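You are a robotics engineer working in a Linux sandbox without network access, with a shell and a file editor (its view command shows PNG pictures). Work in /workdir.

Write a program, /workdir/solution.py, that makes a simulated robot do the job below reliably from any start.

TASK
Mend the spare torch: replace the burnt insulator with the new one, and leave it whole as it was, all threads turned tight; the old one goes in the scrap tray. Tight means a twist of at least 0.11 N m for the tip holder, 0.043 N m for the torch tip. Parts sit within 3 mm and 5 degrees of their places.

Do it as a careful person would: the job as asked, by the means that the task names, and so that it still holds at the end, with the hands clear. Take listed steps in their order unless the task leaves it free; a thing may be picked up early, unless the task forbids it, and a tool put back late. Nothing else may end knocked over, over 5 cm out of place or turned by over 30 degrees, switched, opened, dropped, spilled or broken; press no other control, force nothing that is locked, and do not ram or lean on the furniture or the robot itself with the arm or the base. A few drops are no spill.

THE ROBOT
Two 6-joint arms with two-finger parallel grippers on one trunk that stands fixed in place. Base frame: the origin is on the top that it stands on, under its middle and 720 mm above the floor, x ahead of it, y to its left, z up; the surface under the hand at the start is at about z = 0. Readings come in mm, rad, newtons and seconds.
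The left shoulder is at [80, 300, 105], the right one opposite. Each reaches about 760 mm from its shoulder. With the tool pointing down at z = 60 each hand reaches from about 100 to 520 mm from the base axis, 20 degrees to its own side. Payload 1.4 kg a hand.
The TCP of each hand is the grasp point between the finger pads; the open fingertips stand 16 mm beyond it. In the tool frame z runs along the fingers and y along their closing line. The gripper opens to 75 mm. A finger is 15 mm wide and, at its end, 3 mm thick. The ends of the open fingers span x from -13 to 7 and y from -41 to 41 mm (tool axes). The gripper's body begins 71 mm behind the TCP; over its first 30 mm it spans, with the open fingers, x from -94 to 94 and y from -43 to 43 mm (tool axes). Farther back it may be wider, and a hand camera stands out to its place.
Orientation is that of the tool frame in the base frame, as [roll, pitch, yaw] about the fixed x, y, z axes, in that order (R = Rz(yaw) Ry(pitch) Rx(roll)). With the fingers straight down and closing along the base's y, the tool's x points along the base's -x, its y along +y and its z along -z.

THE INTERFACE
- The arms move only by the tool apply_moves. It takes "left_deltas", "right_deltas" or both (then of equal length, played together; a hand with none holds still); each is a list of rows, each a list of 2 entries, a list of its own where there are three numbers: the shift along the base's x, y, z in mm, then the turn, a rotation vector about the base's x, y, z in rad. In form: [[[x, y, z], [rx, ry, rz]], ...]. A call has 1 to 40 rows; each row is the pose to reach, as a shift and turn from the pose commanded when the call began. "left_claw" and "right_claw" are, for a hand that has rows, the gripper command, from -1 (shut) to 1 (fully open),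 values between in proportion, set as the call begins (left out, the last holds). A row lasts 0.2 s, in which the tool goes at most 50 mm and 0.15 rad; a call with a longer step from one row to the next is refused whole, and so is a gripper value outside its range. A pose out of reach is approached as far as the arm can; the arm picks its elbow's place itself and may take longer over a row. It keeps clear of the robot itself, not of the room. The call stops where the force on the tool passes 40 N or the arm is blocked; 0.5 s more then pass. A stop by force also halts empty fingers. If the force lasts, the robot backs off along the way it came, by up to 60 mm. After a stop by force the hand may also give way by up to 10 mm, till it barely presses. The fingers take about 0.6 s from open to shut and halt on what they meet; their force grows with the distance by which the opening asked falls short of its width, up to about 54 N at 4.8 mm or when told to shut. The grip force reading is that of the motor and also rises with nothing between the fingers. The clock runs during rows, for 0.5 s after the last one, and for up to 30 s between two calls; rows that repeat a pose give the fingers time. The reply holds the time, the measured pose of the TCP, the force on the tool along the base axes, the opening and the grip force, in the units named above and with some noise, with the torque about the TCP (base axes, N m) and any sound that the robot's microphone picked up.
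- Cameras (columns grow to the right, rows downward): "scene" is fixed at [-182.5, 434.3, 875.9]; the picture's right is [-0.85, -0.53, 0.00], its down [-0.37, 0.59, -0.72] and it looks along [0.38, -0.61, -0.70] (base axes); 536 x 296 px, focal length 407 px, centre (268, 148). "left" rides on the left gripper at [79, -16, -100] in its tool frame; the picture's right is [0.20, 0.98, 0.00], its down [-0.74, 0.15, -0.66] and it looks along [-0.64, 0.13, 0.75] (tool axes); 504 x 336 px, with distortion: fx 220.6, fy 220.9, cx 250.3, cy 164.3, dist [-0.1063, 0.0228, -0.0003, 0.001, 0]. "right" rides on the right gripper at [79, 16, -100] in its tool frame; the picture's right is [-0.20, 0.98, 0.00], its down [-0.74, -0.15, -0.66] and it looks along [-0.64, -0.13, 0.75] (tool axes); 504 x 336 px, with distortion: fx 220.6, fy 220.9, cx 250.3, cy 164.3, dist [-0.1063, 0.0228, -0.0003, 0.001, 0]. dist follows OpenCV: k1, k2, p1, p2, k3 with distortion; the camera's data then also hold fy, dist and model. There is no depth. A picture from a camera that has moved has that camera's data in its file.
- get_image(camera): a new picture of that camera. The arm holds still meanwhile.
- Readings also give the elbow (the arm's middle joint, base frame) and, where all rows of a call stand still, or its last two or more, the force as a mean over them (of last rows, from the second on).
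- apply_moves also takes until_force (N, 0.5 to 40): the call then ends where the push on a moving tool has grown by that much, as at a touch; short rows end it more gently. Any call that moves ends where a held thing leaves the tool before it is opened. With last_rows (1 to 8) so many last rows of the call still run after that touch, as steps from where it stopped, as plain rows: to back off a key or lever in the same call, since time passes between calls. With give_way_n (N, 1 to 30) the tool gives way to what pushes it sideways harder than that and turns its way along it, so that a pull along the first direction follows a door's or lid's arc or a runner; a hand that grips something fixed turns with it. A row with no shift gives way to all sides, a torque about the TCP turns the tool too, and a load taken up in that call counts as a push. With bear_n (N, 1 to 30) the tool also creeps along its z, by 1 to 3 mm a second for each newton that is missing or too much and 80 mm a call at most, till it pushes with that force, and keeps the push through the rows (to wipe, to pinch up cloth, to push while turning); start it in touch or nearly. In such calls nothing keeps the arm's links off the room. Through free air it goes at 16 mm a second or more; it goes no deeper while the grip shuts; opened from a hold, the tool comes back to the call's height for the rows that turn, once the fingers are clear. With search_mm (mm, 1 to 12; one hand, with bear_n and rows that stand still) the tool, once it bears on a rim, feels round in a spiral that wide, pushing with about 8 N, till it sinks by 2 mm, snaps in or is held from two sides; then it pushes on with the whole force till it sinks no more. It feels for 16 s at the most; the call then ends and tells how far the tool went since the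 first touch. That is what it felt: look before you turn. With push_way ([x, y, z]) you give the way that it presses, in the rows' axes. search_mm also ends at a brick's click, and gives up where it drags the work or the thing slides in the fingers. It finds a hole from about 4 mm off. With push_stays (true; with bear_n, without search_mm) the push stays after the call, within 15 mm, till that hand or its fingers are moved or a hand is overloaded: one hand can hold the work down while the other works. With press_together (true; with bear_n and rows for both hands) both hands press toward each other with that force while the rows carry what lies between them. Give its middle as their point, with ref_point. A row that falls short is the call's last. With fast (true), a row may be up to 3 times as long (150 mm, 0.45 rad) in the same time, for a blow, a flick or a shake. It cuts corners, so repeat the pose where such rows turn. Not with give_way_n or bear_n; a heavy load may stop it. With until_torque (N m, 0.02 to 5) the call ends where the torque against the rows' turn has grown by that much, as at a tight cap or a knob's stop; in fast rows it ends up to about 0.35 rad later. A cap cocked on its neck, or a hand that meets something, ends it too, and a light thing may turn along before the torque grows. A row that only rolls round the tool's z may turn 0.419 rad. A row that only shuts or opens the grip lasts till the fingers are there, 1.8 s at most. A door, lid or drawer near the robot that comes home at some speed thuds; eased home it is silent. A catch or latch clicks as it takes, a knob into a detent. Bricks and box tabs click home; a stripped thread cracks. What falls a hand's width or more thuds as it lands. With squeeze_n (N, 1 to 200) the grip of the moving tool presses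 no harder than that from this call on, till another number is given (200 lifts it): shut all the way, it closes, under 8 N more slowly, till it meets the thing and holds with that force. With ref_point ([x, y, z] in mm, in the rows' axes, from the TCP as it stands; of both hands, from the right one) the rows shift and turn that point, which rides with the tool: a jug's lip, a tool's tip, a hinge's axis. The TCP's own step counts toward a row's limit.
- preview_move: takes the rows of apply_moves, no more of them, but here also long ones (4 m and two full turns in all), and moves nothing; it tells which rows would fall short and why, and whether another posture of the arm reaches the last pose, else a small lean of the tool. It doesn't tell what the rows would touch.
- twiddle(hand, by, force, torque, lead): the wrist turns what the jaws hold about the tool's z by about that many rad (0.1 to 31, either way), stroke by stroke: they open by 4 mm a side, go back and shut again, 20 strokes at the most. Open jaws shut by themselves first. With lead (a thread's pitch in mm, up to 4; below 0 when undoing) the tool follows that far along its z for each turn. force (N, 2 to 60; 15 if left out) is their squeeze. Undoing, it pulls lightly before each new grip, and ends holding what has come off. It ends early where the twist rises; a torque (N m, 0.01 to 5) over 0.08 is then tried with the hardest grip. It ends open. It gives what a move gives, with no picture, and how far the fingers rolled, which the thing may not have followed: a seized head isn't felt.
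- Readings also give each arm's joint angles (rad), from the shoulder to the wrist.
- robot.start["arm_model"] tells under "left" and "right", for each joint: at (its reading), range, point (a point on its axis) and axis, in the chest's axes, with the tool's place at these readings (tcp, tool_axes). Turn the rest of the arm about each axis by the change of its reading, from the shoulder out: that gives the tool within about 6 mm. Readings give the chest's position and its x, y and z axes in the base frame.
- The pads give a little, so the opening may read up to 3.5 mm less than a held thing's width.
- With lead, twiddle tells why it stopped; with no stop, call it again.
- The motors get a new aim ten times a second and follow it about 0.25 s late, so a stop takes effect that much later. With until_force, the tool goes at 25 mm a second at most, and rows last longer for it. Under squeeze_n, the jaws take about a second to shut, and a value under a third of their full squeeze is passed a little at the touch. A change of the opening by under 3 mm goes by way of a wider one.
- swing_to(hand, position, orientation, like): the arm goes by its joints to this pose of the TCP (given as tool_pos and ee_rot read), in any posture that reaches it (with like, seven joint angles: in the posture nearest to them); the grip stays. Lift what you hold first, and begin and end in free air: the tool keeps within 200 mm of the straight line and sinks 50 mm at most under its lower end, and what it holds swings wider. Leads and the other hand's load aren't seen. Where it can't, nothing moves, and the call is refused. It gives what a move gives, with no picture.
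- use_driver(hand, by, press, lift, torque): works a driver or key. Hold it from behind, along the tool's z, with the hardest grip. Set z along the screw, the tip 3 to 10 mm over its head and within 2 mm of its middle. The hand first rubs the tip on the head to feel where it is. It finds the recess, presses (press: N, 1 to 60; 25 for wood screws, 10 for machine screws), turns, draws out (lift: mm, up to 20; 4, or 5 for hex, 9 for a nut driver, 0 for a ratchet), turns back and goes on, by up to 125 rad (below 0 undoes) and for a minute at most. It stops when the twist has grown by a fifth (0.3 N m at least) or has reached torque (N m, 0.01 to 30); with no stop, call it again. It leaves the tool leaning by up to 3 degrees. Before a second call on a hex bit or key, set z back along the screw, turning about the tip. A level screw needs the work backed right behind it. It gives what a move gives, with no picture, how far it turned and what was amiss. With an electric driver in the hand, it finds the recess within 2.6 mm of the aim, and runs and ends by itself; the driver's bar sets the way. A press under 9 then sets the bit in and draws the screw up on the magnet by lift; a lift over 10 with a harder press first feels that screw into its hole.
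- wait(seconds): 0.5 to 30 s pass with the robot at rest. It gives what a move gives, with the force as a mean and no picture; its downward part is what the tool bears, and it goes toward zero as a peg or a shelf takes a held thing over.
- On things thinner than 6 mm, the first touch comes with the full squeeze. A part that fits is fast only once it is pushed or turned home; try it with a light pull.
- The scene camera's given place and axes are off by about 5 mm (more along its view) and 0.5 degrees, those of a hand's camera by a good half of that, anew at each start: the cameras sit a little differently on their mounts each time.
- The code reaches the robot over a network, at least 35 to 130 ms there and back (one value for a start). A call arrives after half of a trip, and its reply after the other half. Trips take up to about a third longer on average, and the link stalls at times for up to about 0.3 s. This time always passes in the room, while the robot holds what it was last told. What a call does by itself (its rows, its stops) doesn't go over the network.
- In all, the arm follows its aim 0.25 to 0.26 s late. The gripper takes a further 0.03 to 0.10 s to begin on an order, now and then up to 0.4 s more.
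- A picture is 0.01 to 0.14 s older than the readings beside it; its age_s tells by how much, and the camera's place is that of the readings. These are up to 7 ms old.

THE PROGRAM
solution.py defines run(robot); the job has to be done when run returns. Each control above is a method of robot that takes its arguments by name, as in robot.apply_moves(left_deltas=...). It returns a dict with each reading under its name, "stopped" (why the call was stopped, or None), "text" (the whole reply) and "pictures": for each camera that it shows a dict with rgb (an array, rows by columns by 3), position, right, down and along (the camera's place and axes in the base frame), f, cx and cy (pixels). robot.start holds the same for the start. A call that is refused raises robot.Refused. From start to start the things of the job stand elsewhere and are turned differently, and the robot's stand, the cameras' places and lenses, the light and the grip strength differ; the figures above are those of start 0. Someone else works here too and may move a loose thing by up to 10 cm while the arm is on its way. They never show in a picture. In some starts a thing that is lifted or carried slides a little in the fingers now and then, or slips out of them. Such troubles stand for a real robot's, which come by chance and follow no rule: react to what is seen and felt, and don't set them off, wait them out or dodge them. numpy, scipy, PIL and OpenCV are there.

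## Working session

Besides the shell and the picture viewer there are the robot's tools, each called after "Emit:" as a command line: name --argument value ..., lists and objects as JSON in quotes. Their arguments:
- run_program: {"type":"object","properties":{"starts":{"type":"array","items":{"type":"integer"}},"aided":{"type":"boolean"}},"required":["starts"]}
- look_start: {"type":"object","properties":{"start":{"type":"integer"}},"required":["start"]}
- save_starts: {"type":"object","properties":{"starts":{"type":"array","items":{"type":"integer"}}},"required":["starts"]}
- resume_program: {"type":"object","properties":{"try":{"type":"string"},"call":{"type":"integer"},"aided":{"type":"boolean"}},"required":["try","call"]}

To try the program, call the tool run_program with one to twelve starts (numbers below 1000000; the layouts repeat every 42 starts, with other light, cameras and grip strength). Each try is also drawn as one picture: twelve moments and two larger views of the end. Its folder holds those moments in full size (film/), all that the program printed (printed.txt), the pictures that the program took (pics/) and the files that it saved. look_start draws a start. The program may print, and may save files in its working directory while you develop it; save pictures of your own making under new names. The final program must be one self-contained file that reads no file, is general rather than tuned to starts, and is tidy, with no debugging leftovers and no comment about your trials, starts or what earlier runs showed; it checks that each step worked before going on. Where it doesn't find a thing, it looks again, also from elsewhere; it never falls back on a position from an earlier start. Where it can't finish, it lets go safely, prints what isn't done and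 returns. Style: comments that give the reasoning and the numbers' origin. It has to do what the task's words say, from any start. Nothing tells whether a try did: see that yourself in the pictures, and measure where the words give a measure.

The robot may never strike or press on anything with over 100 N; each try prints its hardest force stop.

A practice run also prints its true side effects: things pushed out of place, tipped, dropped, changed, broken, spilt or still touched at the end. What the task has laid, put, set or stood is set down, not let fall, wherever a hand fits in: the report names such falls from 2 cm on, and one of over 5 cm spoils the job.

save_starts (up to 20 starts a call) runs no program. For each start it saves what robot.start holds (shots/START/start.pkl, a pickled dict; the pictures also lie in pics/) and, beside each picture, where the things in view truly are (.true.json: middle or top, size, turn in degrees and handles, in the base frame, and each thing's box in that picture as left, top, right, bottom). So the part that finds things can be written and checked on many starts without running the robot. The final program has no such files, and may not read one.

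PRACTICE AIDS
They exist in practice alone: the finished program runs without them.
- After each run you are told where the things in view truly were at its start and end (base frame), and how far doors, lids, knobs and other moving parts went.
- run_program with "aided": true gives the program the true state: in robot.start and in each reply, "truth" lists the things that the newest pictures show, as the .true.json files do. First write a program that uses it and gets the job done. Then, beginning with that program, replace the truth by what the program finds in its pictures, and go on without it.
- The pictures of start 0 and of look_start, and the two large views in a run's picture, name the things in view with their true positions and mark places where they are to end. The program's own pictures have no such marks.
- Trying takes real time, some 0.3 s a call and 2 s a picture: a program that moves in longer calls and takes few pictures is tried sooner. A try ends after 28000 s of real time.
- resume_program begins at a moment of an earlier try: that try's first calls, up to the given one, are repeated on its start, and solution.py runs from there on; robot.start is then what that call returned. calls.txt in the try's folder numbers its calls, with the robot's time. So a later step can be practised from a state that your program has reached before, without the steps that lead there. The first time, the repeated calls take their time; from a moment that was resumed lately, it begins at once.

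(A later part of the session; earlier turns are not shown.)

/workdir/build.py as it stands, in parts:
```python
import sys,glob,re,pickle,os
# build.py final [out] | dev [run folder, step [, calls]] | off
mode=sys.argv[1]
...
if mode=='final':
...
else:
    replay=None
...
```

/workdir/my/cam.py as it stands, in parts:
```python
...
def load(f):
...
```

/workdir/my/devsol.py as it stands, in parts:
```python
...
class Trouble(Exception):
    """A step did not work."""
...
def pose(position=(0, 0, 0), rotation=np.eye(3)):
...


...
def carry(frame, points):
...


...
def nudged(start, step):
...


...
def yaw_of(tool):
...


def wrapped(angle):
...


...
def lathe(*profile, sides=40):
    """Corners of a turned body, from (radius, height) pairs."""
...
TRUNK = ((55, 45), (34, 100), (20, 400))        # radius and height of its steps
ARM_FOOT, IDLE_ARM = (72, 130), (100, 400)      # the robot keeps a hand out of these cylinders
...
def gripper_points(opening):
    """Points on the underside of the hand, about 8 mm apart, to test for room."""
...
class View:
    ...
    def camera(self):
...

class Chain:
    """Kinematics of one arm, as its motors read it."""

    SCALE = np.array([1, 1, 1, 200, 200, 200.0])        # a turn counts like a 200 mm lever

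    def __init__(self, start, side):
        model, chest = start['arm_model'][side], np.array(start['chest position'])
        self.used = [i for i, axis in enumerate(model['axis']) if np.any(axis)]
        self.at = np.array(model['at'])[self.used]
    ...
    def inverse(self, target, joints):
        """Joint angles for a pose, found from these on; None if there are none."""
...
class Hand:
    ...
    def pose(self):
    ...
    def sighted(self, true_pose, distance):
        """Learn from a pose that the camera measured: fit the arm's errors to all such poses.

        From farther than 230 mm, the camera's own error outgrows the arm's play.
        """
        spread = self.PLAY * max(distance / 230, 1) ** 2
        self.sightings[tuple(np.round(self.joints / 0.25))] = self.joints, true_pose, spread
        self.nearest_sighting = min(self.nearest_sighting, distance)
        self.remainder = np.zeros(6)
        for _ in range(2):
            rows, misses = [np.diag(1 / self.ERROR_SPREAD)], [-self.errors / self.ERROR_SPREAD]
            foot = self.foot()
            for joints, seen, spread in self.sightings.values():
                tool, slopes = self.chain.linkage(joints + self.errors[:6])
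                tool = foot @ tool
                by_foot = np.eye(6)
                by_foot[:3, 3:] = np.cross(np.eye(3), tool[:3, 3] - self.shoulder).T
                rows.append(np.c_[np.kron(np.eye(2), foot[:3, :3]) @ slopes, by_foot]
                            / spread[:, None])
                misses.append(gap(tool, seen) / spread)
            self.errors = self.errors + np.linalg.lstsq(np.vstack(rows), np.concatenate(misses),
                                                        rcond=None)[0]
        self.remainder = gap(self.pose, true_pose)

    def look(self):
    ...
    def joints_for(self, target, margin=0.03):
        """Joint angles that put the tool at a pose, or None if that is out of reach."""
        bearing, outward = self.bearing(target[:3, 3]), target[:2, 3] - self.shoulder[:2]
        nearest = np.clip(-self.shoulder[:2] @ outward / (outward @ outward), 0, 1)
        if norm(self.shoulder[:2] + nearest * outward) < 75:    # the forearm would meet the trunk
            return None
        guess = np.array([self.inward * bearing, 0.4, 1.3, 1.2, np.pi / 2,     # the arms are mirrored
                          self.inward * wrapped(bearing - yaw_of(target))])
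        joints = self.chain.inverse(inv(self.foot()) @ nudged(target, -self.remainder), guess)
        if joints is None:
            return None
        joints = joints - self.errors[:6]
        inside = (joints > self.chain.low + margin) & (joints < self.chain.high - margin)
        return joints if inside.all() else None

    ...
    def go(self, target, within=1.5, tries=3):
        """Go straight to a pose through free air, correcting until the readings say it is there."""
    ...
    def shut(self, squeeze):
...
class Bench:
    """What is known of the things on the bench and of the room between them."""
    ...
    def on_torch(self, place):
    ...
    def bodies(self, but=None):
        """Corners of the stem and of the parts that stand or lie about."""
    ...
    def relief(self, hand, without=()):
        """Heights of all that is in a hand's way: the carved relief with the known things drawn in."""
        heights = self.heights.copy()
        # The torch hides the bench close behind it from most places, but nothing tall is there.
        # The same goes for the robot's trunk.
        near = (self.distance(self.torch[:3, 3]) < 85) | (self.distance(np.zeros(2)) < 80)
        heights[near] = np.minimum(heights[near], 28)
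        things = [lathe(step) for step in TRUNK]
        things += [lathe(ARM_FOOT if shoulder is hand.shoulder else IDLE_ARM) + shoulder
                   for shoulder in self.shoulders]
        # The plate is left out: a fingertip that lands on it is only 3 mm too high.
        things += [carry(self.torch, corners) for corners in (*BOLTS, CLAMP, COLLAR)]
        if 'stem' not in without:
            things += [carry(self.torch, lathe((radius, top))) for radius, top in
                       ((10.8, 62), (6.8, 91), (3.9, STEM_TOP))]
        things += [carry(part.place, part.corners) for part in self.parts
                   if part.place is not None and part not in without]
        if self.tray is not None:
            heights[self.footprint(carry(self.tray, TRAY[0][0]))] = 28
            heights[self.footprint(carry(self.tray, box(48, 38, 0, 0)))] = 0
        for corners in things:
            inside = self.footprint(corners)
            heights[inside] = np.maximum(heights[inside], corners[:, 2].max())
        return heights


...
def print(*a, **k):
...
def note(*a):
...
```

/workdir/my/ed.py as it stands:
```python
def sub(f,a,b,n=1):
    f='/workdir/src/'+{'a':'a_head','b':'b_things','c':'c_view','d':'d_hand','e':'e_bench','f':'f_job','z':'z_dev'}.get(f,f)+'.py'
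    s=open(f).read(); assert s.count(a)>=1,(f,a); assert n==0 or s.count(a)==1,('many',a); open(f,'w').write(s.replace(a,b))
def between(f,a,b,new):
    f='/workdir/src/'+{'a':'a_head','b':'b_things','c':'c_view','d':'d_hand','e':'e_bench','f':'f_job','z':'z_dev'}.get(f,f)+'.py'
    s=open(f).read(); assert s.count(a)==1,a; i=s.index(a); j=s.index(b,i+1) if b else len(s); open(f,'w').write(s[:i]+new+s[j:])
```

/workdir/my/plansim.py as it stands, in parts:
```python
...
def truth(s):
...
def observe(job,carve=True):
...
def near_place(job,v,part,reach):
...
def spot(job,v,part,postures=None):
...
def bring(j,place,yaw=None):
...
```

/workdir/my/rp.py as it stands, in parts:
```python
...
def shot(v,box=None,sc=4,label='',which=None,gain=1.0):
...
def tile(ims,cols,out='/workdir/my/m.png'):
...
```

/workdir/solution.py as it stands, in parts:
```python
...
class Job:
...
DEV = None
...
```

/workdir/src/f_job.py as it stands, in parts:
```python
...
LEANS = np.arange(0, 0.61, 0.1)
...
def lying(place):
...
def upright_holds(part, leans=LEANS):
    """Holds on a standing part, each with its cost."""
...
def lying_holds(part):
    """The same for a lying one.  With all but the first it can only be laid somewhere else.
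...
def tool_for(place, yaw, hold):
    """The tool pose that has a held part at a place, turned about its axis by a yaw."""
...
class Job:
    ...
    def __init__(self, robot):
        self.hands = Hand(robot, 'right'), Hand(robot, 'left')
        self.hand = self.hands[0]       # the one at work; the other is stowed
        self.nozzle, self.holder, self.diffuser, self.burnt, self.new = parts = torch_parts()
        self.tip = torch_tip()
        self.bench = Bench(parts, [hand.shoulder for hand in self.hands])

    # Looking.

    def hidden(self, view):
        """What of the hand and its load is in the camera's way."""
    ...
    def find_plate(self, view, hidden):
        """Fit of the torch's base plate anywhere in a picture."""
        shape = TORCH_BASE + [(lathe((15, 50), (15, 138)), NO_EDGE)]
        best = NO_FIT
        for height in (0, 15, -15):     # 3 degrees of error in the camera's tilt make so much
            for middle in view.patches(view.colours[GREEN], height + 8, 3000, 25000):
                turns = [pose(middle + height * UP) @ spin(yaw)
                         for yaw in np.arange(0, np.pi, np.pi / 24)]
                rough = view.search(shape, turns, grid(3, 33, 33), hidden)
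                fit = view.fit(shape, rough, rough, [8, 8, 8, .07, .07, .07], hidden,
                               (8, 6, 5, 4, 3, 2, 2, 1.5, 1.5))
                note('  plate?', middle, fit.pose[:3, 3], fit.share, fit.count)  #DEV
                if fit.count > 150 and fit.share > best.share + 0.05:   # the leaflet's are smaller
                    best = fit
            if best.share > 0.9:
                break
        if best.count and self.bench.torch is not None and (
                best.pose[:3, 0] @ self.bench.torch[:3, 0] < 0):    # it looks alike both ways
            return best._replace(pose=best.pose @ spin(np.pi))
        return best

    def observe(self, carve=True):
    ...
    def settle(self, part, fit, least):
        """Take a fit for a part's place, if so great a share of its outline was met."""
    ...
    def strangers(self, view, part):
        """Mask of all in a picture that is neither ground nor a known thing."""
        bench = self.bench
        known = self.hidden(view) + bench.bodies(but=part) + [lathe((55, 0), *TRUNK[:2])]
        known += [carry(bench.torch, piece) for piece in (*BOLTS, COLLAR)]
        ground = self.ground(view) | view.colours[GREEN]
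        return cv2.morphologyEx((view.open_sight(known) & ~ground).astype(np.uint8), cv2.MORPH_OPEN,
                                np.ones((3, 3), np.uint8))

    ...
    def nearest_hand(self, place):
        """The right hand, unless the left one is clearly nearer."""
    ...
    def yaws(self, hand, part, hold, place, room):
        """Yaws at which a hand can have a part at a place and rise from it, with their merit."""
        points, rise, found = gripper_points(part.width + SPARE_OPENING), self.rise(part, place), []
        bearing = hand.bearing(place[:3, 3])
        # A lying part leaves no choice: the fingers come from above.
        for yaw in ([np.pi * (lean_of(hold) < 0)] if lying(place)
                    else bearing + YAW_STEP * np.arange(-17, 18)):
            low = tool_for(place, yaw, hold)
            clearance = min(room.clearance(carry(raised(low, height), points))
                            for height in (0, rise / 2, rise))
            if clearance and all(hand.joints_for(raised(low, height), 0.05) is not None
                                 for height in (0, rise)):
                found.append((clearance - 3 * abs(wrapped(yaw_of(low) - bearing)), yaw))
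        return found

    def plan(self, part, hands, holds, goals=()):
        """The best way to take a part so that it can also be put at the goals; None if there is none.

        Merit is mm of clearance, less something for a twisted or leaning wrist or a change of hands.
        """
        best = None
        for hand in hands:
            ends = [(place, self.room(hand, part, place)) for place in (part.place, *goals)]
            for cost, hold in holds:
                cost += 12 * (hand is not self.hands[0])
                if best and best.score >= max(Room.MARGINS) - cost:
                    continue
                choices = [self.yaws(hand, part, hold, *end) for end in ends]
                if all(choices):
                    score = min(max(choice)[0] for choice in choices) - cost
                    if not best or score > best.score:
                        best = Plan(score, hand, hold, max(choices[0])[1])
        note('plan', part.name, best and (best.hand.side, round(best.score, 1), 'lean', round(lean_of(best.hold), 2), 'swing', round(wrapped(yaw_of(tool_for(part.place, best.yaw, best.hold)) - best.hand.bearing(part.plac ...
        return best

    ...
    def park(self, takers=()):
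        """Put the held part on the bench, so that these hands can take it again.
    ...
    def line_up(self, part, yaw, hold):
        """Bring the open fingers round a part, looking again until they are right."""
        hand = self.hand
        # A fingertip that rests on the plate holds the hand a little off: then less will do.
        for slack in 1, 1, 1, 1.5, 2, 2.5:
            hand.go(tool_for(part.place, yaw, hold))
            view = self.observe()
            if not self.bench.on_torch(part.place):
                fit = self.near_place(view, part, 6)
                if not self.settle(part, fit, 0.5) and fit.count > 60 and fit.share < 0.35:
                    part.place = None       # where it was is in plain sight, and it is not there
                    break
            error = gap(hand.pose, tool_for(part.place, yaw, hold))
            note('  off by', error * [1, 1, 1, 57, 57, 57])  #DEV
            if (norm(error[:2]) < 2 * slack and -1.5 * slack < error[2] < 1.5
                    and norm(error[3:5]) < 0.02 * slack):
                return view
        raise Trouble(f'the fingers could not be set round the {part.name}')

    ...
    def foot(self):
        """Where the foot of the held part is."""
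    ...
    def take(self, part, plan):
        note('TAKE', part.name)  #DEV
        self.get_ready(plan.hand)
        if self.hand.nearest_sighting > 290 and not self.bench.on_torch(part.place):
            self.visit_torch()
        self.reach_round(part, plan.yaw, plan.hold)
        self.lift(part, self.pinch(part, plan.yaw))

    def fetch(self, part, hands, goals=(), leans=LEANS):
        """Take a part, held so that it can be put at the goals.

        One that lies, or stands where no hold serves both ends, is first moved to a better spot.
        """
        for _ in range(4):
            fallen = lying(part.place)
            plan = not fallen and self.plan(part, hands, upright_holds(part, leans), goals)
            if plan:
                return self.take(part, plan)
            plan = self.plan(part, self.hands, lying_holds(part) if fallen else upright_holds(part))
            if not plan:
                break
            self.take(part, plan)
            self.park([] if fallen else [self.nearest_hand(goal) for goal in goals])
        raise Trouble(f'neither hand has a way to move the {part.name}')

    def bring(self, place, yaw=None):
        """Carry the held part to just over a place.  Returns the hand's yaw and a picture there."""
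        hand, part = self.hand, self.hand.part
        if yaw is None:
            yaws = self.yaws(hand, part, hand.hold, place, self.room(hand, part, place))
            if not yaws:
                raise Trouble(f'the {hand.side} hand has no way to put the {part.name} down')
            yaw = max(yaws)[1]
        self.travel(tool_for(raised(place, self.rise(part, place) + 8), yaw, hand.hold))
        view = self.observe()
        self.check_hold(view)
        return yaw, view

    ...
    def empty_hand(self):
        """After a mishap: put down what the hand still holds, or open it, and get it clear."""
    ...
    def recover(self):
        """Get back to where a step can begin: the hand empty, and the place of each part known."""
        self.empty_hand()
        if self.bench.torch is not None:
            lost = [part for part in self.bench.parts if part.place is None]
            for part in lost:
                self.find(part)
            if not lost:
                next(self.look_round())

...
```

```bash
cd /workdir && grep -E "^\[ 230\]" runs/028_start51/notes.txt | cut -c1-150; grep -E "^\[ (209|260)\]" runs/027_start49/printed.txt | cut -c1-150;  grep -E "^\[ (269|143)\]" runs/028_start51/notes.txt | cut -c1-150; cat my/dump.py; for r in 028_start46 028_start51; do cp runs/$r/solution.py /tmp/$r.py; done; ls runs/028_start51
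```

```text
[ 230]   plate? [192.27  -4.73   0.  ] [172.64   8.65   3.68] 0.93 174
[ 230]   seen [ 1.93  2.51  6.12 -3.09  0.15 -0.79] 0.93 174 at [  93.28 -184.73   65.8 ]
[ 230]   match gas diffuser  [  95.4  -188.95    8.73] 0.82 109 True
[ 209]   plate? [531.94 -54.34   0.  ] [511.15 -84.76   8.44] 0.65 127
[ 209]   plate? [ 172.31 -120.02    0.  ] [ 180.98 -103.03    2.87] 0.77 168
[ 209]   plate? [471.83 -94.26   0.  ] [450.95 -87.85  11.27] 0.34 186
[ 209]   plate? [ 170.89 -149.22    0.  ] [ 183.27 -119.66   11.44] 0.63 191
[ 209]   plate? [592.05 -14.42   0.  ] [565.51 -39.44 -16.06] 0.40 134
[ 209]   plate? [173.72 -90.82   0.  ] [174.   -77.91 -22.17] 0.69 140
[ 209]   seen [ 1.38  1.77  2.02 -3.33  1.02  1.27] 0.77 168 at [  6.23 -83.61  52.28]
[ 209]   held new insulator [-1.    0.84  0.04] 1.00 83 | slid [-1.69  1.81 -0.24] 1.00 85 opening 19.70
[ 209] PUT ON new insulator
[ 209] travel [ -2.79  -4.57 130.04] clear 15 at 137.28 137.28 18
[ 260]   plate? [ 181.66 -104.89    0.  ] [ 183.17 -107.61    5.6 ] 0.87 291
[ 260]   plate? [249.   510.82   0.  ] [216.   492.82  15.  ] 0.00 0
[ 260]   plate? [ 185.22 -126.63    0.  ] [ 183.39 -108.02    6.24] 0.86 294
[ 260]   plate? [178.09 -83.16   0.  ] [ 199.42 -127.04   -3.66] 0.64 292
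[ 260]   seen [ 0.87  7.02 -4.54 -2.74  2.67  2.31] 0.87 291 at [ 75.31 -91.41  15.37]
[ 260]   locate tip holder [ 75.02 -95.83  -0.93] 0.62 149
[ 260]   off by [-0.29 -4.42  4.7   2.39 -2.52 -2.44]
[ 143]   seen [-0.39 -4.91  2.17  0.15  0.36 -0.23] 1.00 277 at [ -2.44  -7.27 129.88]
[ 269]   seen [-0.58 -4.63 -0.54  2.1  -0.16  0.08] 0.99 203 at [  10.6  -228.86  184.19]
"""dump.py run... : replay a run with its own code; keep the state at each picture"""
import sys,importlib.util,io,contextlib,pickle,copy,os
for run in sys.argv[1:]:
    spec=importlib.util.spec_from_file_location('m',f'/workdir/runs/{run}/solution.py'); m=importlib.util.module_from_spec(spec); sys.modules['m']=m; spec.loader.exec_module(m)
    out=[]; obs=m.Job.observe
    def o(job,carve=True):
        v=obs(job,carve); h=job.hand; b=job.bench
        if b.torch is not None:
            out.append(copy.deepcopy(dict(call=len(m.DEV.log),side=h.side,tool=v.tool,mount=v.mount,opening=v.opening,anchored=v.anchored,torch=b.torch,tray=b.tray,
              places={p.name:p.place for p in b.parts},held=h.part and h.part.name,hold=h.hold,first_hold=h.first_hold)))
        return v
    m.Job.observe=o
    step=min(pickle.load(open(f'/workdir/runs/{run}/log.pkl','rb'))[2])
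    with contextlib.redirect_stdout(io.StringIO()): m.run(None,(f'runs/{run}',step,10**6))
    pickle.dump(out,open(f'/workdir/runs/{run}/views.pkl','wb')); print(run,len(out))
calls.txt
film
film.png
log.pkl
notes.txt
pics
printed.txt
solution.py
```

```bash
cd /workdir && cat > my/t5.py <<'EOF'
import sys,importlib.util,io,contextlib; sys.path.insert(0,'/workdir/my')
from rp import shot,tile
import pickle,numpy as np
ims=[]
for run,calls in (('028_start51',[230]),('027_start49',[209,260]),('028_start46',[255,383]),('028_start50',[277])):
    spec=importlib.util.spec_from_file_location('m',f'/workdir/runs/{run}/solution.py'); m=importlib.util.module_from_spec(spec); sys.modules['m']=m; spec.loader.exec_module(m)
    obs=m.Job.observe
    def o(job,carve=True):
        v=obs(job,carve)
        if len(m.DEV.log) in calls: ims.append(shot(v,(0,0,600,400),1,f'{run} {len(m.DEV.log)} {v.drawn[0][1].mean():.2f}',[0]))
        return v
    m.Job.observe=o
    S=pickle.load(open(f'/workdir/runs/{run}/log.pkl','rb'))[2]
    step=max(k for k in S if S[k]['call']<min(calls))
    with contextlib.redirect_stdout(io.StringIO()): m.run(None,(f'runs/{run}',step,max(calls)))
tile(ims,3)
EOF
python my/t5.py
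```

```text
(no output)
```

View /workdir/my/m.png

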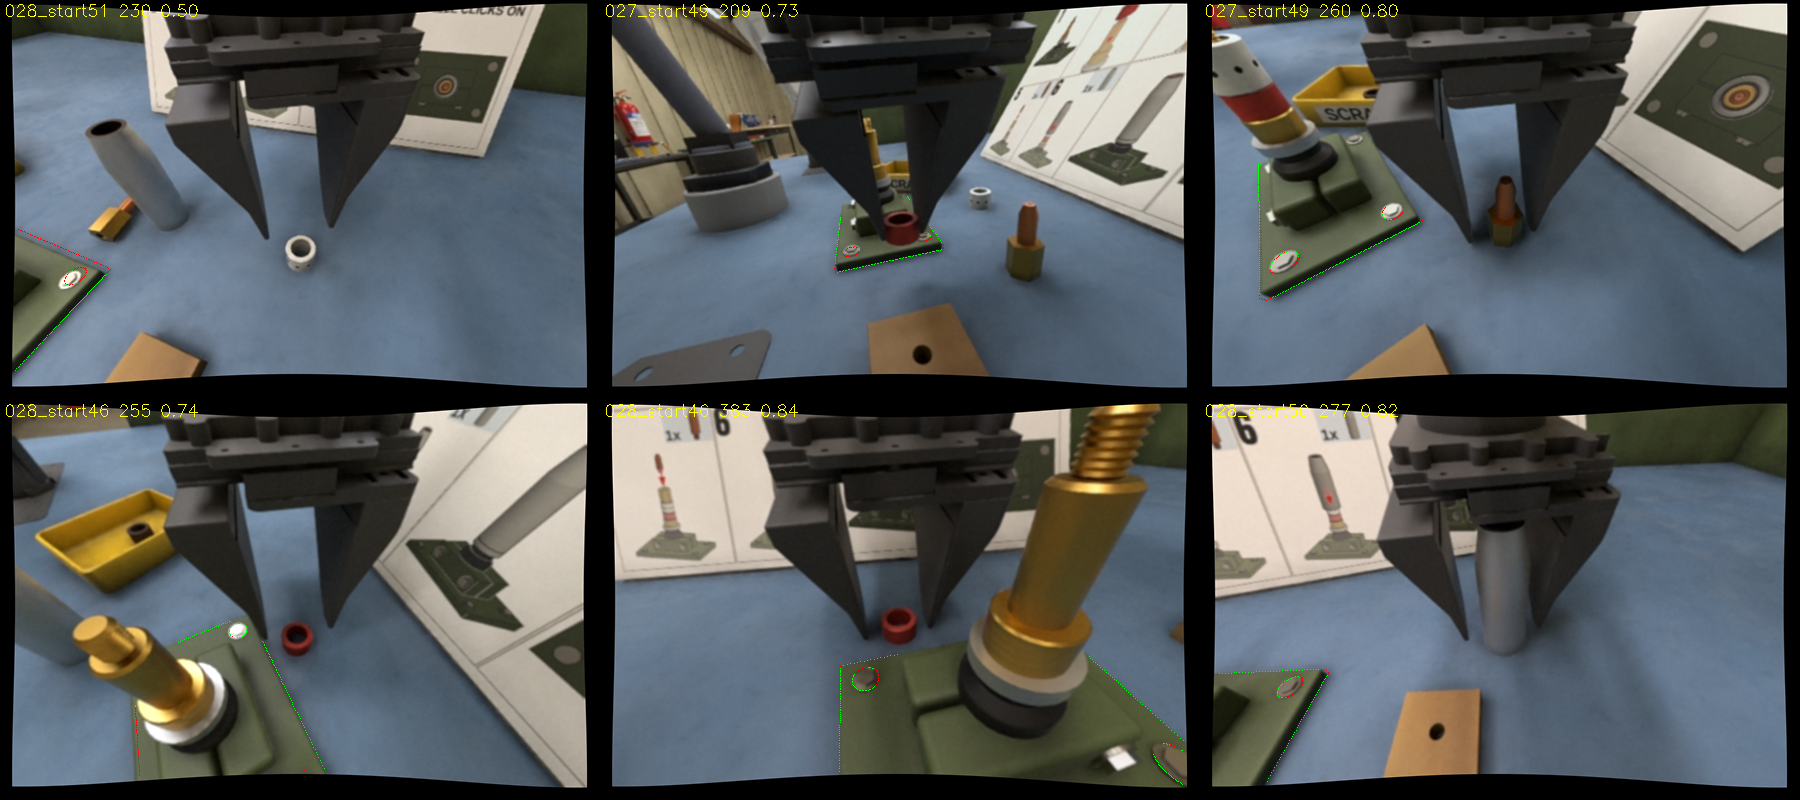

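```bash
cd /workdir && python - <<'EOF'
import sys; sys.path.insert(0,'/workdir/my')
from rp import *
import glob
for f in sorted(glob.glob('runs/*/log.pkl')):
    try: L=pickle.load(open(f,'rb'))
    except Exception as e: continue
    log=L[1]
    for i,(n,k,r) in enumerate(log):
        if "robot's body" in r.get('text','') or 'other arm' in r.get('text',''):
            if n=='preview_move': continue
            s='right' if 'right_deltas' in k else 'left'
            T=pose(r[s+'_tool_pos'],Rotation.from_euler('xyz',r[s+'_ee_rot']).as_matrix())
            print(f,i,s,T[:3,3],'yaw',round(yaw_of(T),2),'z',T[:3,2],r[s+'_joint angles'],'elbow',r[s+'_elbow'],'op',r[s+'_opening'])
            P=carry(T,gripper_points(r[s+'_opening'])); d=norm(P[:,:2],axis=1); print('   nearest to trunk',d.min(),P[d.argmin()], 'wrist',carry(T,np.array([[0,0,-130.],[0,0,-200]])))
EOF
cat exp/e5.py | head -40
```

```text
def fit_ring(self, part):
    self.fetch(part, self.bench.seat(part.seat), self.hands)
    hand = self.hand; T = self.bench.torch[:3, 3]
    yaw, _ = self.bring(self.bench.seat(part.seat))
    self.centre(104, yaw)
    self.centre(95, yaw)
    def tool(off, z, tilt=(0, 0)):
        return pose(T + [*off, z], turn([*tilt, 0])) @ spin(yaw) @ inv(hand.hold)
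    def precess(off, th, depth=6):
        ph = np.arange(1, 25) * 2 * np.pi / 12
        amp = th * np.minimum(1, np.minimum(np.arange(1, 25), np.arange(23, -1, -1)) / 3)
        return [tool(off, 91 - depth, a * np.array([np.cos(p), np.sin(p)])) for p, a in zip(ph, amp)]
    def spiral(off, r, depth=6):
        ph = np.arange(1, 31) * 2 * np.pi / 8
        amp = r * np.minimum(np.arange(1, 31) / 12, np.arange(29, -1, -1) / 18)
        return [tool(off + a * np.array([np.cos(p), np.sin(p)]), 91 - depth) for p, a in zip(ph, amp)]
    for name, fn, par in [('precess', precess, 0.1), ('spiral', spiral, 4), ('precess', precess, 0.17)]:
      for k in range(8):
        off = (1.5 if k < 4 else 2.5) * np.array([np.cos(k * np.pi / 2 + 0.7 * (k > 3)), np.sin(k * np.pi / 2 + 0.7 * (k > 3))])
        hand.go(tool(off, 95), tries=1)
        start = self.foot() - T
        path = hand.line(hand.pose, tool(off, 86), 2.5) + [hand.joints_near(p) for p in fn(off, par)]
        hand.follow(path + hand.line(tool(off, 85), tool(off, 81), 2.5), free=False)
        note('TRY', name, par, off, start, '->', self.foot() - T, hand.reply[hand.side + '_contact_force'], hand.reply[hand.side + '_moment'])
        hand.go(tool((0, 0), 95), tries=1)
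        if k % 4 == 3: self.check_hold(self.observe())
    raise EndOfLog('done')
Job.fit_ring = fit_ringTraceback (most recent call last):
  File "<stdin>", line 9, in <module>
AttributeError: 'numpy.float64' object has no attribute 'get'
```

```bash
cd /workdir && python - <<'EOF'
import sys; sys.path.insert(0,'/workdir/my')
from rp import *
import glob
for f in sorted(glob.glob('runs/02*/log.pkl')):
    try: L=pickle.load(open(f,'rb'))
    except Exception as e: continue
    log=L[1]
    for i,(n,k,r) in enumerate(log):
        if isinstance(r,dict) and ("robot's body" in r.get('text','') or 'other arm' in r.get('text','')):
            if n=='preview_move': continue
            s='right' if 'right_deltas' in k else 'left'
            T=pose(r[s+'_tool_pos'],Rotation.from_euler('xyz',r[s+'_ee_rot']).as_matrix())
            print(f,i,s,T[:3,3],'yaw',round(yaw_of(T),2),'z',T[:3,2],r[s+'_joint angles'],'elbow',r[s+'_elbow'],'op',r[s+'_opening'])
            P=carry(T,gripper_points(r[s+'_opening'])); d=norm(P[:,:2],axis=1); print('   nearest to trunk',d.min(),P[d.argmin()], 'wrist',carry(T,np.array([[0,0,-130.],[0,0,-200]])).tolist())
            d=norm(P[:,:2]-[80,-300 if s=='right' else 300],axis=1); print('   nearest to shoulder',d.min(),P[d.argmin()])
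EOF
```

```text
runs/026_start39/log.pkl 154 left [ 62.2 -84.   78. ] yaw -1.9 z [-0.02  0.09 -1.  ] [1.592, 0.719, 0.0, 1.049, 1.457, 1.552, -0.314] elbow [56.0, 106.1, 304.1] op 45.0
   nearest to trunk 53.86090102893518 [  1.37 -53.84 126.88] wrist [[64.57644521057628, -95.14205225276024, 207.49983467077436], [65.85606955473274, -101.14161885040036, 277.2305148781144]]
   nearest to shoulder 292.7642951075473 [ 64.52   7.65 171.17]
runs/028_start46/log.pkl 95 right [ 90.2 -86.8  36.1] yaw 2.55 z [-0.01  0.07 -1.  ] [1.592, -0.133, 0.0, 2.302, 0.902, 1.562, -0.96] elbow [59.8, -315.1, 366.9] op 16.5
   nearest to trunk 31.906602384880664 [ 25.79 -18.78  96.49] wrist [[91.5208328081985, -95.58178911051624, 165.7963206136211], [92.23205047415155, -100.3104447854096, 235.63280094403248]]
   nearest to shoulder 147.28708860564117 [ 151.4  -171.18  114.96]
```

```bash
cd /workdir && cat > my/e21.py <<'EOF'
import sys; sys.path.insert(0,'/workdir/my')
from ed import *
# plate gate
between('f',"                note('  plate?'","        if best.count and self.bench.torch",'''                note('  plate?', middle, fit.pose[:3, 3], fit.share, fit.count)  #DEV
                # Fitted so freely, the plate must be in sight for the most part and, from nearby,
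                # met all round.  The leaflet's pictures of it have fewer than 150 points.
                distance = norm(view.camera[:3, 3] - fit.pose[:3, 3])
                if fit.count > max(150, 45000 / distance) and fit.share > max(
                        best.share + 0.05, 0.92 * (distance < NEARBY)):
                    best = fit
            if best.share > 0.9:
                break
''')
sub('d','''        self.remainder = gap(self.pose, true_pose)
''','''        if distance < NEARBY:
            self.remainder = gap(self.pose, true_pose)
''')
sub('d','''class Chain:''','''NEARBY = 300.0      # from within this distance the camera tells more than the arm's readings do


class Chain:''')
sub('f',"self.hand.nearest_sighting > 290","self.hand.nearest_sighting > NEARBY")
# robot's own body in the job's frame
sub('d','''        bearing, outward = self.bearing(target[:3, 3]), target[:2, 3] - self.shoulder[:2]
        nearest''','''        target = inv(self.foot()) @ nudged(target, -self.remainder)
        bearing, outward = self.bearing(target[:3, 3]), target[:2, 3] - self.shoulder[:2]
        nearest''')
sub('d',"self.chain.inverse(inv(self.foot()) @ nudged(target, -self.remainder), guess)","self.chain.inverse(target, guess)")
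sub('e','''        things = [lathe(step) for step in TRUNK]
        things += [lathe(ARM_FOOT if shoulder is hand.shoulder else IDLE_ARM) + shoulder
                   for shoulder in self.shoulders]
''','''        robot = [lathe((radius + 6, top)) for radius, top in TRUNK]
        robot += [lathe(ARM_FOOT if shoulder is hand.shoulder else IDLE_ARM) + shoulder
                  for shoulder in self.shoulders]
        things = [carry(hand.foot(), corners) for corners in robot]
''')
sub('f',"[lathe((55, 0), *TRUNK[:2])]\n","[carry(self.hand.foot(), lathe((55, 0), *TRUNK[:2]))]\n")
sub('f',"        known = self.hidden(view) + bench.bodies(but=part) + [carry(self.hand.foot(), lathe((55, 0), *TRUNK[:2]))]\n","        trunk = carry(self.hand.foot(), lathe((55, 0), *TRUNK[:2]))\n        known = self.hidden(view) + bench.bodies(but=part) + [trunk]\n")
# mishaps
sub('f','''        self.bench = Bench(parts, [hand.shoulder for hand in self.hands])
''','''        self.bench = Bench(parts, [hand.shoulder for hand in self.hands])
        self.mishaps = []               # poses of the hand at which something went wrong
''')
sub('f','''                found.append((clearance - 3 * abs(wrapped(yaw_of(low) - bearing)), yaw))
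''','''                failures = sum(norm(step[:2]) < 30 and norm(step[3:]) < 0.4
                               for step in (gap(low, mishap) for mishap in self.mishaps))
                found.append((clearance - 3 * abs(wrapped(yaw_of(low) - bearing)) - 8 * failures, yaw))
''')
sub('f','''        Merit is mm of clearance, less something for a twisted or leaning wrist or a change of hands.
''','''        Merit is mm of clearance, less something for a twisted or leaning wrist, for a change of
        hands and for a pose that has gone wrong before.
''')
sub('f','''        self.empty_hand()
        if self.bench.torch''','''        self.mishaps.append(self.hand.pose)
        self.empty_hand()
        if self.bench.torch''')
# line-up
between('f',"        # A fingertip that rests on the plate holds","        raise Trouble(f'the fingers could not be set",'''        on_bench = not self.bench.on_torch(part.place)
        for attempt, slack in enumerate((1, 1, 1, 1.5, 2)):
            hand.go(tool_for(part.place, yaw, hold))
            view = self.observe()
            if on_bench:
                fit = self.near_place(view, part, 6)
                if not self.settle(part, fit, 0.5) and fit.count > 60 and fit.share < 0.35:
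                    part.place = None       # where it was is in plain sight, and it is not there
                    break
            error = gap(hand.pose, tool_for(part.place, yaw, hold))
            note('  off by', error * [1, 1, 1, 57, 57, 57])  #DEV
            # A fingertip on the plate holds the hand up and aside; it slides off as the fingers shut.
            held_up = np.clip(-error[2], 0, 5) if attempt and on_bench else 0
            if (norm(error[:2]) < 2 * slack + 0.6 * held_up and abs(error[2] + held_up) < 1.5 * slack
                    and norm(error[3:5]) < 0.02 * slack):
                return view
''')
between('f',"    def fetch(self","    def bring(self",'''    def shift(self, part, takers):
        """Move a part to a better spot on the bench.  Returns whether there was a way to."""
        fallen = lying(part.place)
        plan = self.plan(part, self.hands, lying_holds(part) if fallen else upright_holds(part))
        if plan:
            self.take(part, plan)
            self.park(() if fallen else takers)
        return plan is not None

    def fetch(self, part, hands, goals=(), leans=LEANS):
        """Take a part, held so that it can be put at the goals.

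        One that lies, or stands where no hold serves both ends, is first moved to a better spot.
        If it cannot be got at, its neighbours are.
        """
        def distance(other):
            return norm(other.place[:2, 3] - part.place[:2, 3])

        takers = [self.nearest_hand(self.bench.torch)]
        for _ in range(6):
            plan = not lying(part.place) and self.plan(part, hands, upright_holds(part, leans), goals)
            if plan:
                return self.take(part, plan)
            neighbours = [other for other in self.bench.parts if other not in (part, self.burnt)
                          and not self.bench.on_torch(other.place) and distance(other) < 140]
            if not (self.shift(part, [self.nearest_hand(goal) for goal in goals]) or any(
                    self.shift(other, takers) for other in sorted(neighbours, key=distance))):
                break
        raise Trouble(f'neither hand has a way to move the {part.name}')

''')
EOF
python my/e21.py; python build.py dev runs/028_start51 7; (timeout 570 python my/plansim.py 9 22 40 39 4 > my/o1.txt 2>&1 &  timeout 570 python my/plansim.py 7 8 15 27 34 41 > my/o2.txt 2>&1; wait); cut -c1-330 my/o1.txt my/o2.txt | uniq
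```

```text
resume at call 301
1866 lines
9 The torch is mended. | nozzle:r0.1 tip:r-0.0 gas:r0.0 burnt:r0.3 new:l0.6 gas:r0.0 tip:r0.0 nozzle:r0.1 | calls 153 hit 0 minclear 9.0 14s
22 The torch is mended. | nozzle:r0.2 tip:r-0.0 gas:r0.0 burnt:r0.3 new:l-0.0 gas:r0.0 tip:r0.0 nozzle:r0.1 | calls 146 hit 0 minclear 9.0 12s
40 Not done: fitting the new insulator, fitting the gas diffuse | nozzle:r0.1 tip:r-0.0 gas:r-0.0 burnt:r0.3 | calls 136 hit 0 minclear 9.0 34s
     Trouble in fitting the new insulator: the left hand has no free way to [ 97.  64. 140.].
39 The torch is mended. | nozzle:r0.1 tip:r-0.0 gas:r0.0 burnt:r0.1 new:r0.5 gas:r0.0 tip:r0.0 nozzle:r0.1 | calls 130 hit 0 minclear 9.0 11s
4 The torch is mended. | nozzle:r0.1 tip:r-0.0 gas:r-0.0 burnt:r0.3 new:r0.0 gas:r0.0 tip:r0.0 nozzle:r0.1 | calls 130 hit 0 minclear 9.0 14s
7 The torch is mended. | nozzle:r0.1 tip:r-0.0 gas:r0.0 burnt:r0.1 new:r-0.0 gas:r-0.0 tip:r-0.0 nozzle:r0.1 | calls 130 hit 0 minclear 9.0 17s
8 The torch is mended. | nozzle:r0.1 tip:r-0.0 gas:r-0.0 burnt:r-0.0 new:r0.6 gas:r0.0 tip:r0.0 nozzle:r0.1 | calls 130 hit 0 minclear 9.0 21s
15 The torch is mended. | nozzle:r0.1 tip:r-0.0 gas:r0.0 burnt:r0.3 new:r0.4 gas:r0.0 tip:r0.0 nozzle:r0.1 | calls 130 hit 0 minclear 9.0 11s
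27 The torch is mended. | nozzle:r0.1 tip:r0.0 gas:r0.0 burnt:r0.3 new:r0.1 gas:r0.0 tip:r-0.0 nozzle:r0.1 | calls 131 hit 0 minclear 9.0 10s
34 The torch is mended. | nozzle:r0.1 tip:r0.0 gas:r0.0 burnt:r0.3 new:r0.0 gas:r0.0 tip:r-0.0 nozzle:r0.3 | calls 131 hit 0 minclear 9.0 13s
41 The torch is mended. | nozzle:r0.1 tip:r0.0 gas:r0.0 burnt:r0.3 new:r-0.0 gas:r0.0 tip:r0.0 nozzle:r0.1 | calls 131 hit 0 minclear 9.0 17s
```

```bash
cd /workdir && timeout 300 python my/plansim.py -v 40 2>&1 | grep -A12 "STEP 5" | cut -c1-160; python - <<'EOF'
import sys; sys.path.insert(0,'/workdir/my')
from plansim import truth
for s in (40,22,9): print({k:v['centre'] for k,v in truth(s).items()})
EOF
```

```text
[   0] STEP 5 fitting the new insulator
[   0] plan new insulator ('left', np.float64(-13.6), 'lean', np.float64(0.6), 'swing', np.float64(0.13))
[   0] TAKE new insulator
[   0] travel [  -0.55 -105.19  160.  ] clear 15 at 128.00 160.00 12
Trouble in fitting the new insulator: the left hand has no free way to [ 97.  64. 140.].
[   0] travel [ 68.9 439.7 160. ] clear 15 at 190.00 160.00 4
[   0] plan new insulator ('left', np.float64(-13.6), 'lean', np.float64(0.6), 'swing', np.float64(0.13))
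[   0] TAKE new insulator
Trouble in fitting the new insulator: the left hand has no free way to [ 97.  64. 140.].
[   0] travel [  6.37 218.09 160.  ] clear 15 at 190.00 160.00 4
[   0] plan new insulator ('left', np.float64(-13.6), 'lean', np.float64(0.6), 'swing', np.float64(0.13))
[   0] TAKE new insulator
Trouble in fitting the new insulator: the left hand has no free way to [ 97.  64. 140.].
{'new insulator': [15.0, 91.0, 6.0], 'torch nozzle': [115.0, -55.0, 94.0], 'scrap tray': [176.0, 75.0, 14.0], 'leaflet': [382.0, -115.0, 133.0]}
{'new insulator': [21.0, 114.0, 6.0], 'torch nozzle': [165.0, -5.0, 94.0], 'scrap tray': [239.0, 154.0, 14.0], 'leaflet': [481.0, 11.0, 133.0]}
{'new insulator': [62.0, 88.0, 6.0], 'torch nozzle': [165.0, -5.0, 94.0], 'scrap tray': [228.0, 171.0, 14.0], 'leaflet': [516.0, -127.0, 133.0]}
```

```bash
cd /workdir; ls; wc -l src/*; cat build.py
```

```text
build.py
exp
my
pics
runs
shots
solution.py
src
src_bak1
start0
   95 src/a_head.py
  117 src/b_things.py
  184 src/c_view.py
  253 src/d_hand.py
  123 src/e_bench.py
 1018 src/f_job.py
   75 src/z_dev.py
 1865 total
import sys,glob,re,pickle,os
# build.py final [out] | dev [run folder, step [, calls]] | off
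mode=sys.argv[1]
src=''.join(open(f).read() for f in sorted(glob.glob('/workdir/src/[a-y]_*.py')))
if mode=='final':
    src=''.join(l for l in src.splitlines(True) if not l.rstrip().endswith('#DEV'))
    out=sys.argv[2] if len(sys.argv)>2 else '/workdir/solution.py'
else:
    replay=None
    if len(sys.argv)>3:
        replay=(sys.argv[2],int(sys.argv[3]),int(sys.argv[4]) if len(sys.argv)>4 else 0)
        print('resume at call',max(replay[2],pickle.load(open(replay[0]+'/log.pkl','rb'))[2][replay[1]]['call']))
    src+=open('/workdir/src/z_dev.py').read()+'REPLAY = %r\n'%(replay,)
    if os.environ.get('EXP'): src+=open(os.environ['EXP']).read()
    open('/workdir/my/devsol.py','w').write(src)
    out='/workdir/solution.py' if mode=='dev' else None
if out: open(out,'w').write(src)
compile(src,'s','exec'); print(len(src.splitlines()),'lines')
```

```bash
cd /workdir; cat src/a_head.py src/b_things.py
```

```text
"""Mend the spare torch: swap its burnt insulator for the new one and put it together again.

From the stem up the torch is: insulator, gas diffuser, tip holder (the tip rides in it) and
nozzle.  The parts come off in turn and stand on the bench, the burnt insulator goes in the scrap
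tray, and they go back on in reverse order.

The arm's readings are off by millimetres and degrees, so all fine work is guided by the hand
camera: outlines of known shapes are fitted to the picture's edges.  The torch's base plate is the
landmark that tells where the hand truly is.  The last millimetre is found by feel.

Lengths are in mm, angles in rad, forces in N.  A pose is a 4 x 4 matrix.
"""
from collections import namedtuple
from itertools import chain, islice, product

import cv2
import numpy as np
from numpy.linalg import inv, norm
from scipy.ndimage import map_coordinates
from scipy.spatial.transform import Rotation


class Trouble(Exception):
    """A step did not work."""


# ------------------------------------------------------------------------------------- geometry

UP = np.array([0.0, 0.0, 1.0])


def turn(vector):
    return Rotation.from_rotvec(vector).as_matrix()


def pose(position=(0, 0, 0), rotation=np.eye(3)):
    matrix = np.eye(4)
    matrix[:3, :3], matrix[:3, 3] = rotation, position
    return matrix


def spin(angle):
    """A turn about the z axis, as a pose."""
    return pose(rotation=turn(angle * UP))


def carry(frame, points):
    return points @ frame[:3, :3].T + frame[:3, 3]


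def gap(start, end):
    """Shift and rotation vector, in the outer axes, that take one pose to the other."""
    rotation = Rotation.from_matrix(end[:3, :3] @ start[:3, :3].T)
    return np.r_[end[:3, 3] - start[:3, 3], rotation.as_rotvec()]


def nudged(start, step):
    return pose(start[:3, 3] + step[:3], turn(step[3:]) @ start[:3, :3])


def raised(start, height):
    return pose(height * UP) @ start


def pointing_down(yaw, lean=0.0):
    """Tool axes with the fingers down, leaning away from the camera's side."""
    return turn(yaw * UP) @ turn([0, -lean, 0]) @ np.diag([-1.0, 1.0, -1.0])


def yaw_of(tool):
    return np.arctan2(-tool[0, 1], tool[1, 1])


def wrapped(angle):
    return (angle + np.pi) % (2 * np.pi) - np.pi


def grid(step, x, y=0, z=0):
    """Offsets on a grid that reaches so far to both sides along each axis."""
    axes = [step * np.arange(-int(half / step), int(half / step) + 1) for half in (x, y, z)]
    return np.stack(np.meshgrid(*axes), -1).reshape(-1, 3).astype(float)


def lathe(*profile, sides=40):
    """Corners of a turned body, from (radius, height) pairs."""
    angles = np.arange(sides) * 2 * np.pi / sides
    return np.vstack([np.c_[r * np.cos(angles), r * np.sin(angles), np.full(sides, z)]
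                      for r, z in profile])


def box(half_x, half_y, bottom, top):
    return np.array([[i * half_x, j * half_y, z]
                     for z in (bottom, top) for i in (-1, 1) for j in (-1, 1)], float)


# --------------------------------------------------------------------------------------- things
# A shape is a list of convex pieces, (corners, key); later pieces hide earlier ones.  The key is
# a weighting of red, green and blue that rises from the piece to what lies round it.  All sizes
# were measured in pictures from the hand cameras.

GREEN = (-0.65, 0, 1)       # blind to shadows on the blue bench
YELLOW = (-0.7, 0, 0.7)
RED = (-0.7, 0.7, 0)
BRIGHT = (0, 0, -1)
WHITE = (-1, 0, 0.4)
DARK = (0.3, 0.4, 0.3)
FINGER = (-0.5, 0, 1)
ANY_EDGE = (0, 0, 0)        # metal mirrors its surroundings, so any step in colour counts
NO_EDGE = None              # the piece only hides others

PLATE = box(40.16, 60.17, 2.44, 6.19)
BOLTS = [lathe((6.15, 8.93)) + [28 * i, 48 * j, 0] for i in (-1, 1) for j in (-1, 1)]
CLAMP = box(25, 32, 6, 26)
COLLAR = lathe((16.5, 20), (16.5, 36), (14.5, 50))
TORCH_BASE = ([(PLATE, GREEN)] + [(bolt, BRIGHT) for bolt in BOLTS]
              + [(CLAMP, NO_EDGE), (COLLAR, NO_EDGE)])
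STEM = lathe((10.8, 50), (10.8, 62), (6.8, 91), (3.9, 100))
STEM_TOP = 100.0
TRAY = [(box(55, 45, 0, 28), YELLOW)]
TRAY_FLOOR = 4.0
TRUNK = ((55, 45), (34, 100), (20, 400))        # radius and height of its steps
ARM_FOOT, IDLE_ARM = (72, 130), (100, 400)      # the robot keeps a hand out of these cylinders
PITCH = 1.25                                    # of the tip holder's thread
THREAD_START = 96.0                             # height of the holder's foot before it bites


class Part:
    """A turned part of the torch.  Its frame has the origin in the middle of its foot.

    seat: height of the foot on the torch.  rims: heights of the edges on which it can catch when
    put on, each with the tilt that it has room for there.  pinch: height over the foot at which the
    finger pads take it; pinch_lying: the same for when it has fallen over.
    """

    def __init__(self, name, shape, seat, rims, pinch, pinch_lying, width, squeeze):
        self.name, self.shape, self.seat, self.rims = name, shape, seat, rims
        self.pinch, self.pinch_lying, self.width, self.squeeze = pinch, pinch_lying, width, squeeze
        self.corners = np.vstack([corners for corners, _ in shape])
        self.height = self.corners[:, 2].max()
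        self.radius = norm(self.corners[:, :2], axis=1).max()
        self.place = None       # pose on the bench or the torch; None while held or lost


def ring(height, key):
    """The outside, and the rims of the bore at both ends."""
    return [(lathe((10.5, 0), (10.5, height)), key),
            (lathe((7.1, 0)), ANY_EDGE), (lathe((7.1, height)), ANY_EDGE)]


def torch_parts():
    """The parts from the top down, and the new insulator.

    The fingertips end 6 mm beyond the pinch, so they stay 3.5 mm or more clear of what is below.
    The nozzle is taken low, since it has to rise 90 mm and the arm reaches only so high; 8 mm
    lower, its top would meet the palm.
    """
    nozzle = [(lathe((14.45, 0), (14.45, 67.2), (10.27, 88)), ANY_EDGE), (lathe((10.27, 88)), DARK)]
    holder = [(lathe((9.2, 0), (9.2, 22)), ANY_EDGE),
              (lathe((4.83, 22), (4.83, 39.9), (2.87, 46)), ANY_EDGE)]
    insulator = dict(seat=62, rims={91: 0.18}, pinch=9.5, pinch_lying=6, width=21, squeeze=25)
    return (Part('nozzle', nozzle, seat=50, rims={114: 0.16, 92: 0.1}, pinch=22, pinch_lying=50,
                 width=29, squeeze=45),
            Part('tip holder', holder, seat=92, rims={100: 0.18}, pinch=11, pinch_lying=16,
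                 width=18.5, squeeze=45),
            Part('gas diffuser', ring(18, WHITE), **dict(insulator, seat=74, pinch=11, pinch_lying=9)),
            Part('burnt insulator', ring(12, ANY_EDGE), **insulator),
            Part('new insulator', ring(12, RED), **insulator))


def torch_tip():
    """The tip is never taken out of its holder, only tried for tightness."""
    return Part('torch tip', [(lathe((4.83, 0), (2.87, 24)), ANY_EDGE)], seat=114, rims={},
                pinch=10, pinch_lying=None, width=9.7, squeeze=30)


PINCH_POINT = np.array([0.0, 0.0, 10.0])        # in the tool frame, 6 mm short of the fingertips
FULLY_OPEN = 75.0
HEEL = np.array([94.0, 0.0, -85.0])             # the corner of the camera that meets the bench first


def finger_piece(side, opening, *sections):
    """Part of a finger, from cross-sections (z, least x, greatest x, thickness) in tool axes."""
    return np.array([[x, side * (opening / 2 + 0.25 + y), z]
                     for z, *xs, thickness in sections for x in xs for y in (0, thickness)])


def gripper_shape(opening):
    tips = [finger_piece(side, opening, (16, -4.85, 6, 2.73), (-20, -37.4, 7.48, 8.12))
            for side in (-1, 1)]
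    roots = [finger_piece(side, opening, (-7, -28, 9, 9), (-50, -90, 12, 47), (-66, -90, 12, 47))
             for side in (-1, 1)]
    rail = box(53, 60, -85, -65) - [41, 0, 0]
    return [(tip, FINGER) for tip in tips] + [(piece, NO_EDGE) for piece in roots + [rail]]


def gripper_points(opening):
    """Points on the underside of the hand, about 8 mm apart, to test for room."""
    def patch(x0, x1, y0, y1, z):
        return [(x, y, z) for x in np.linspace(x0, x1, int((x1 - x0) / 8) + 2)
                for y in np.linspace(y0, y1, int((y1 - y0) / 8) + 2)]

    half, finger = opening / 2, []
    for z in np.linspace(16, -45, 10):
        back, front, thickness = (np.interp(-z, [-16, 20, 45], values)
                                  for values in ([-5, -37, -90], [6, 8, 12], [3, 8, 47]))
        finger += patch(back, front, half, half + thickness, z)
    body = patch(-94, 12, -half - 47, half + 47, -55)
    camera = patch(60, 94, -32, 32, -85) + patch(12, 60, -32, 32, -110)
    wrist = lathe(*((45, z) for z in range(-130, -250, -15)), sides=24)
    return np.vstack([finger, np.multiply(finger, [1, -1, 1]), body, camera, wrist])
```

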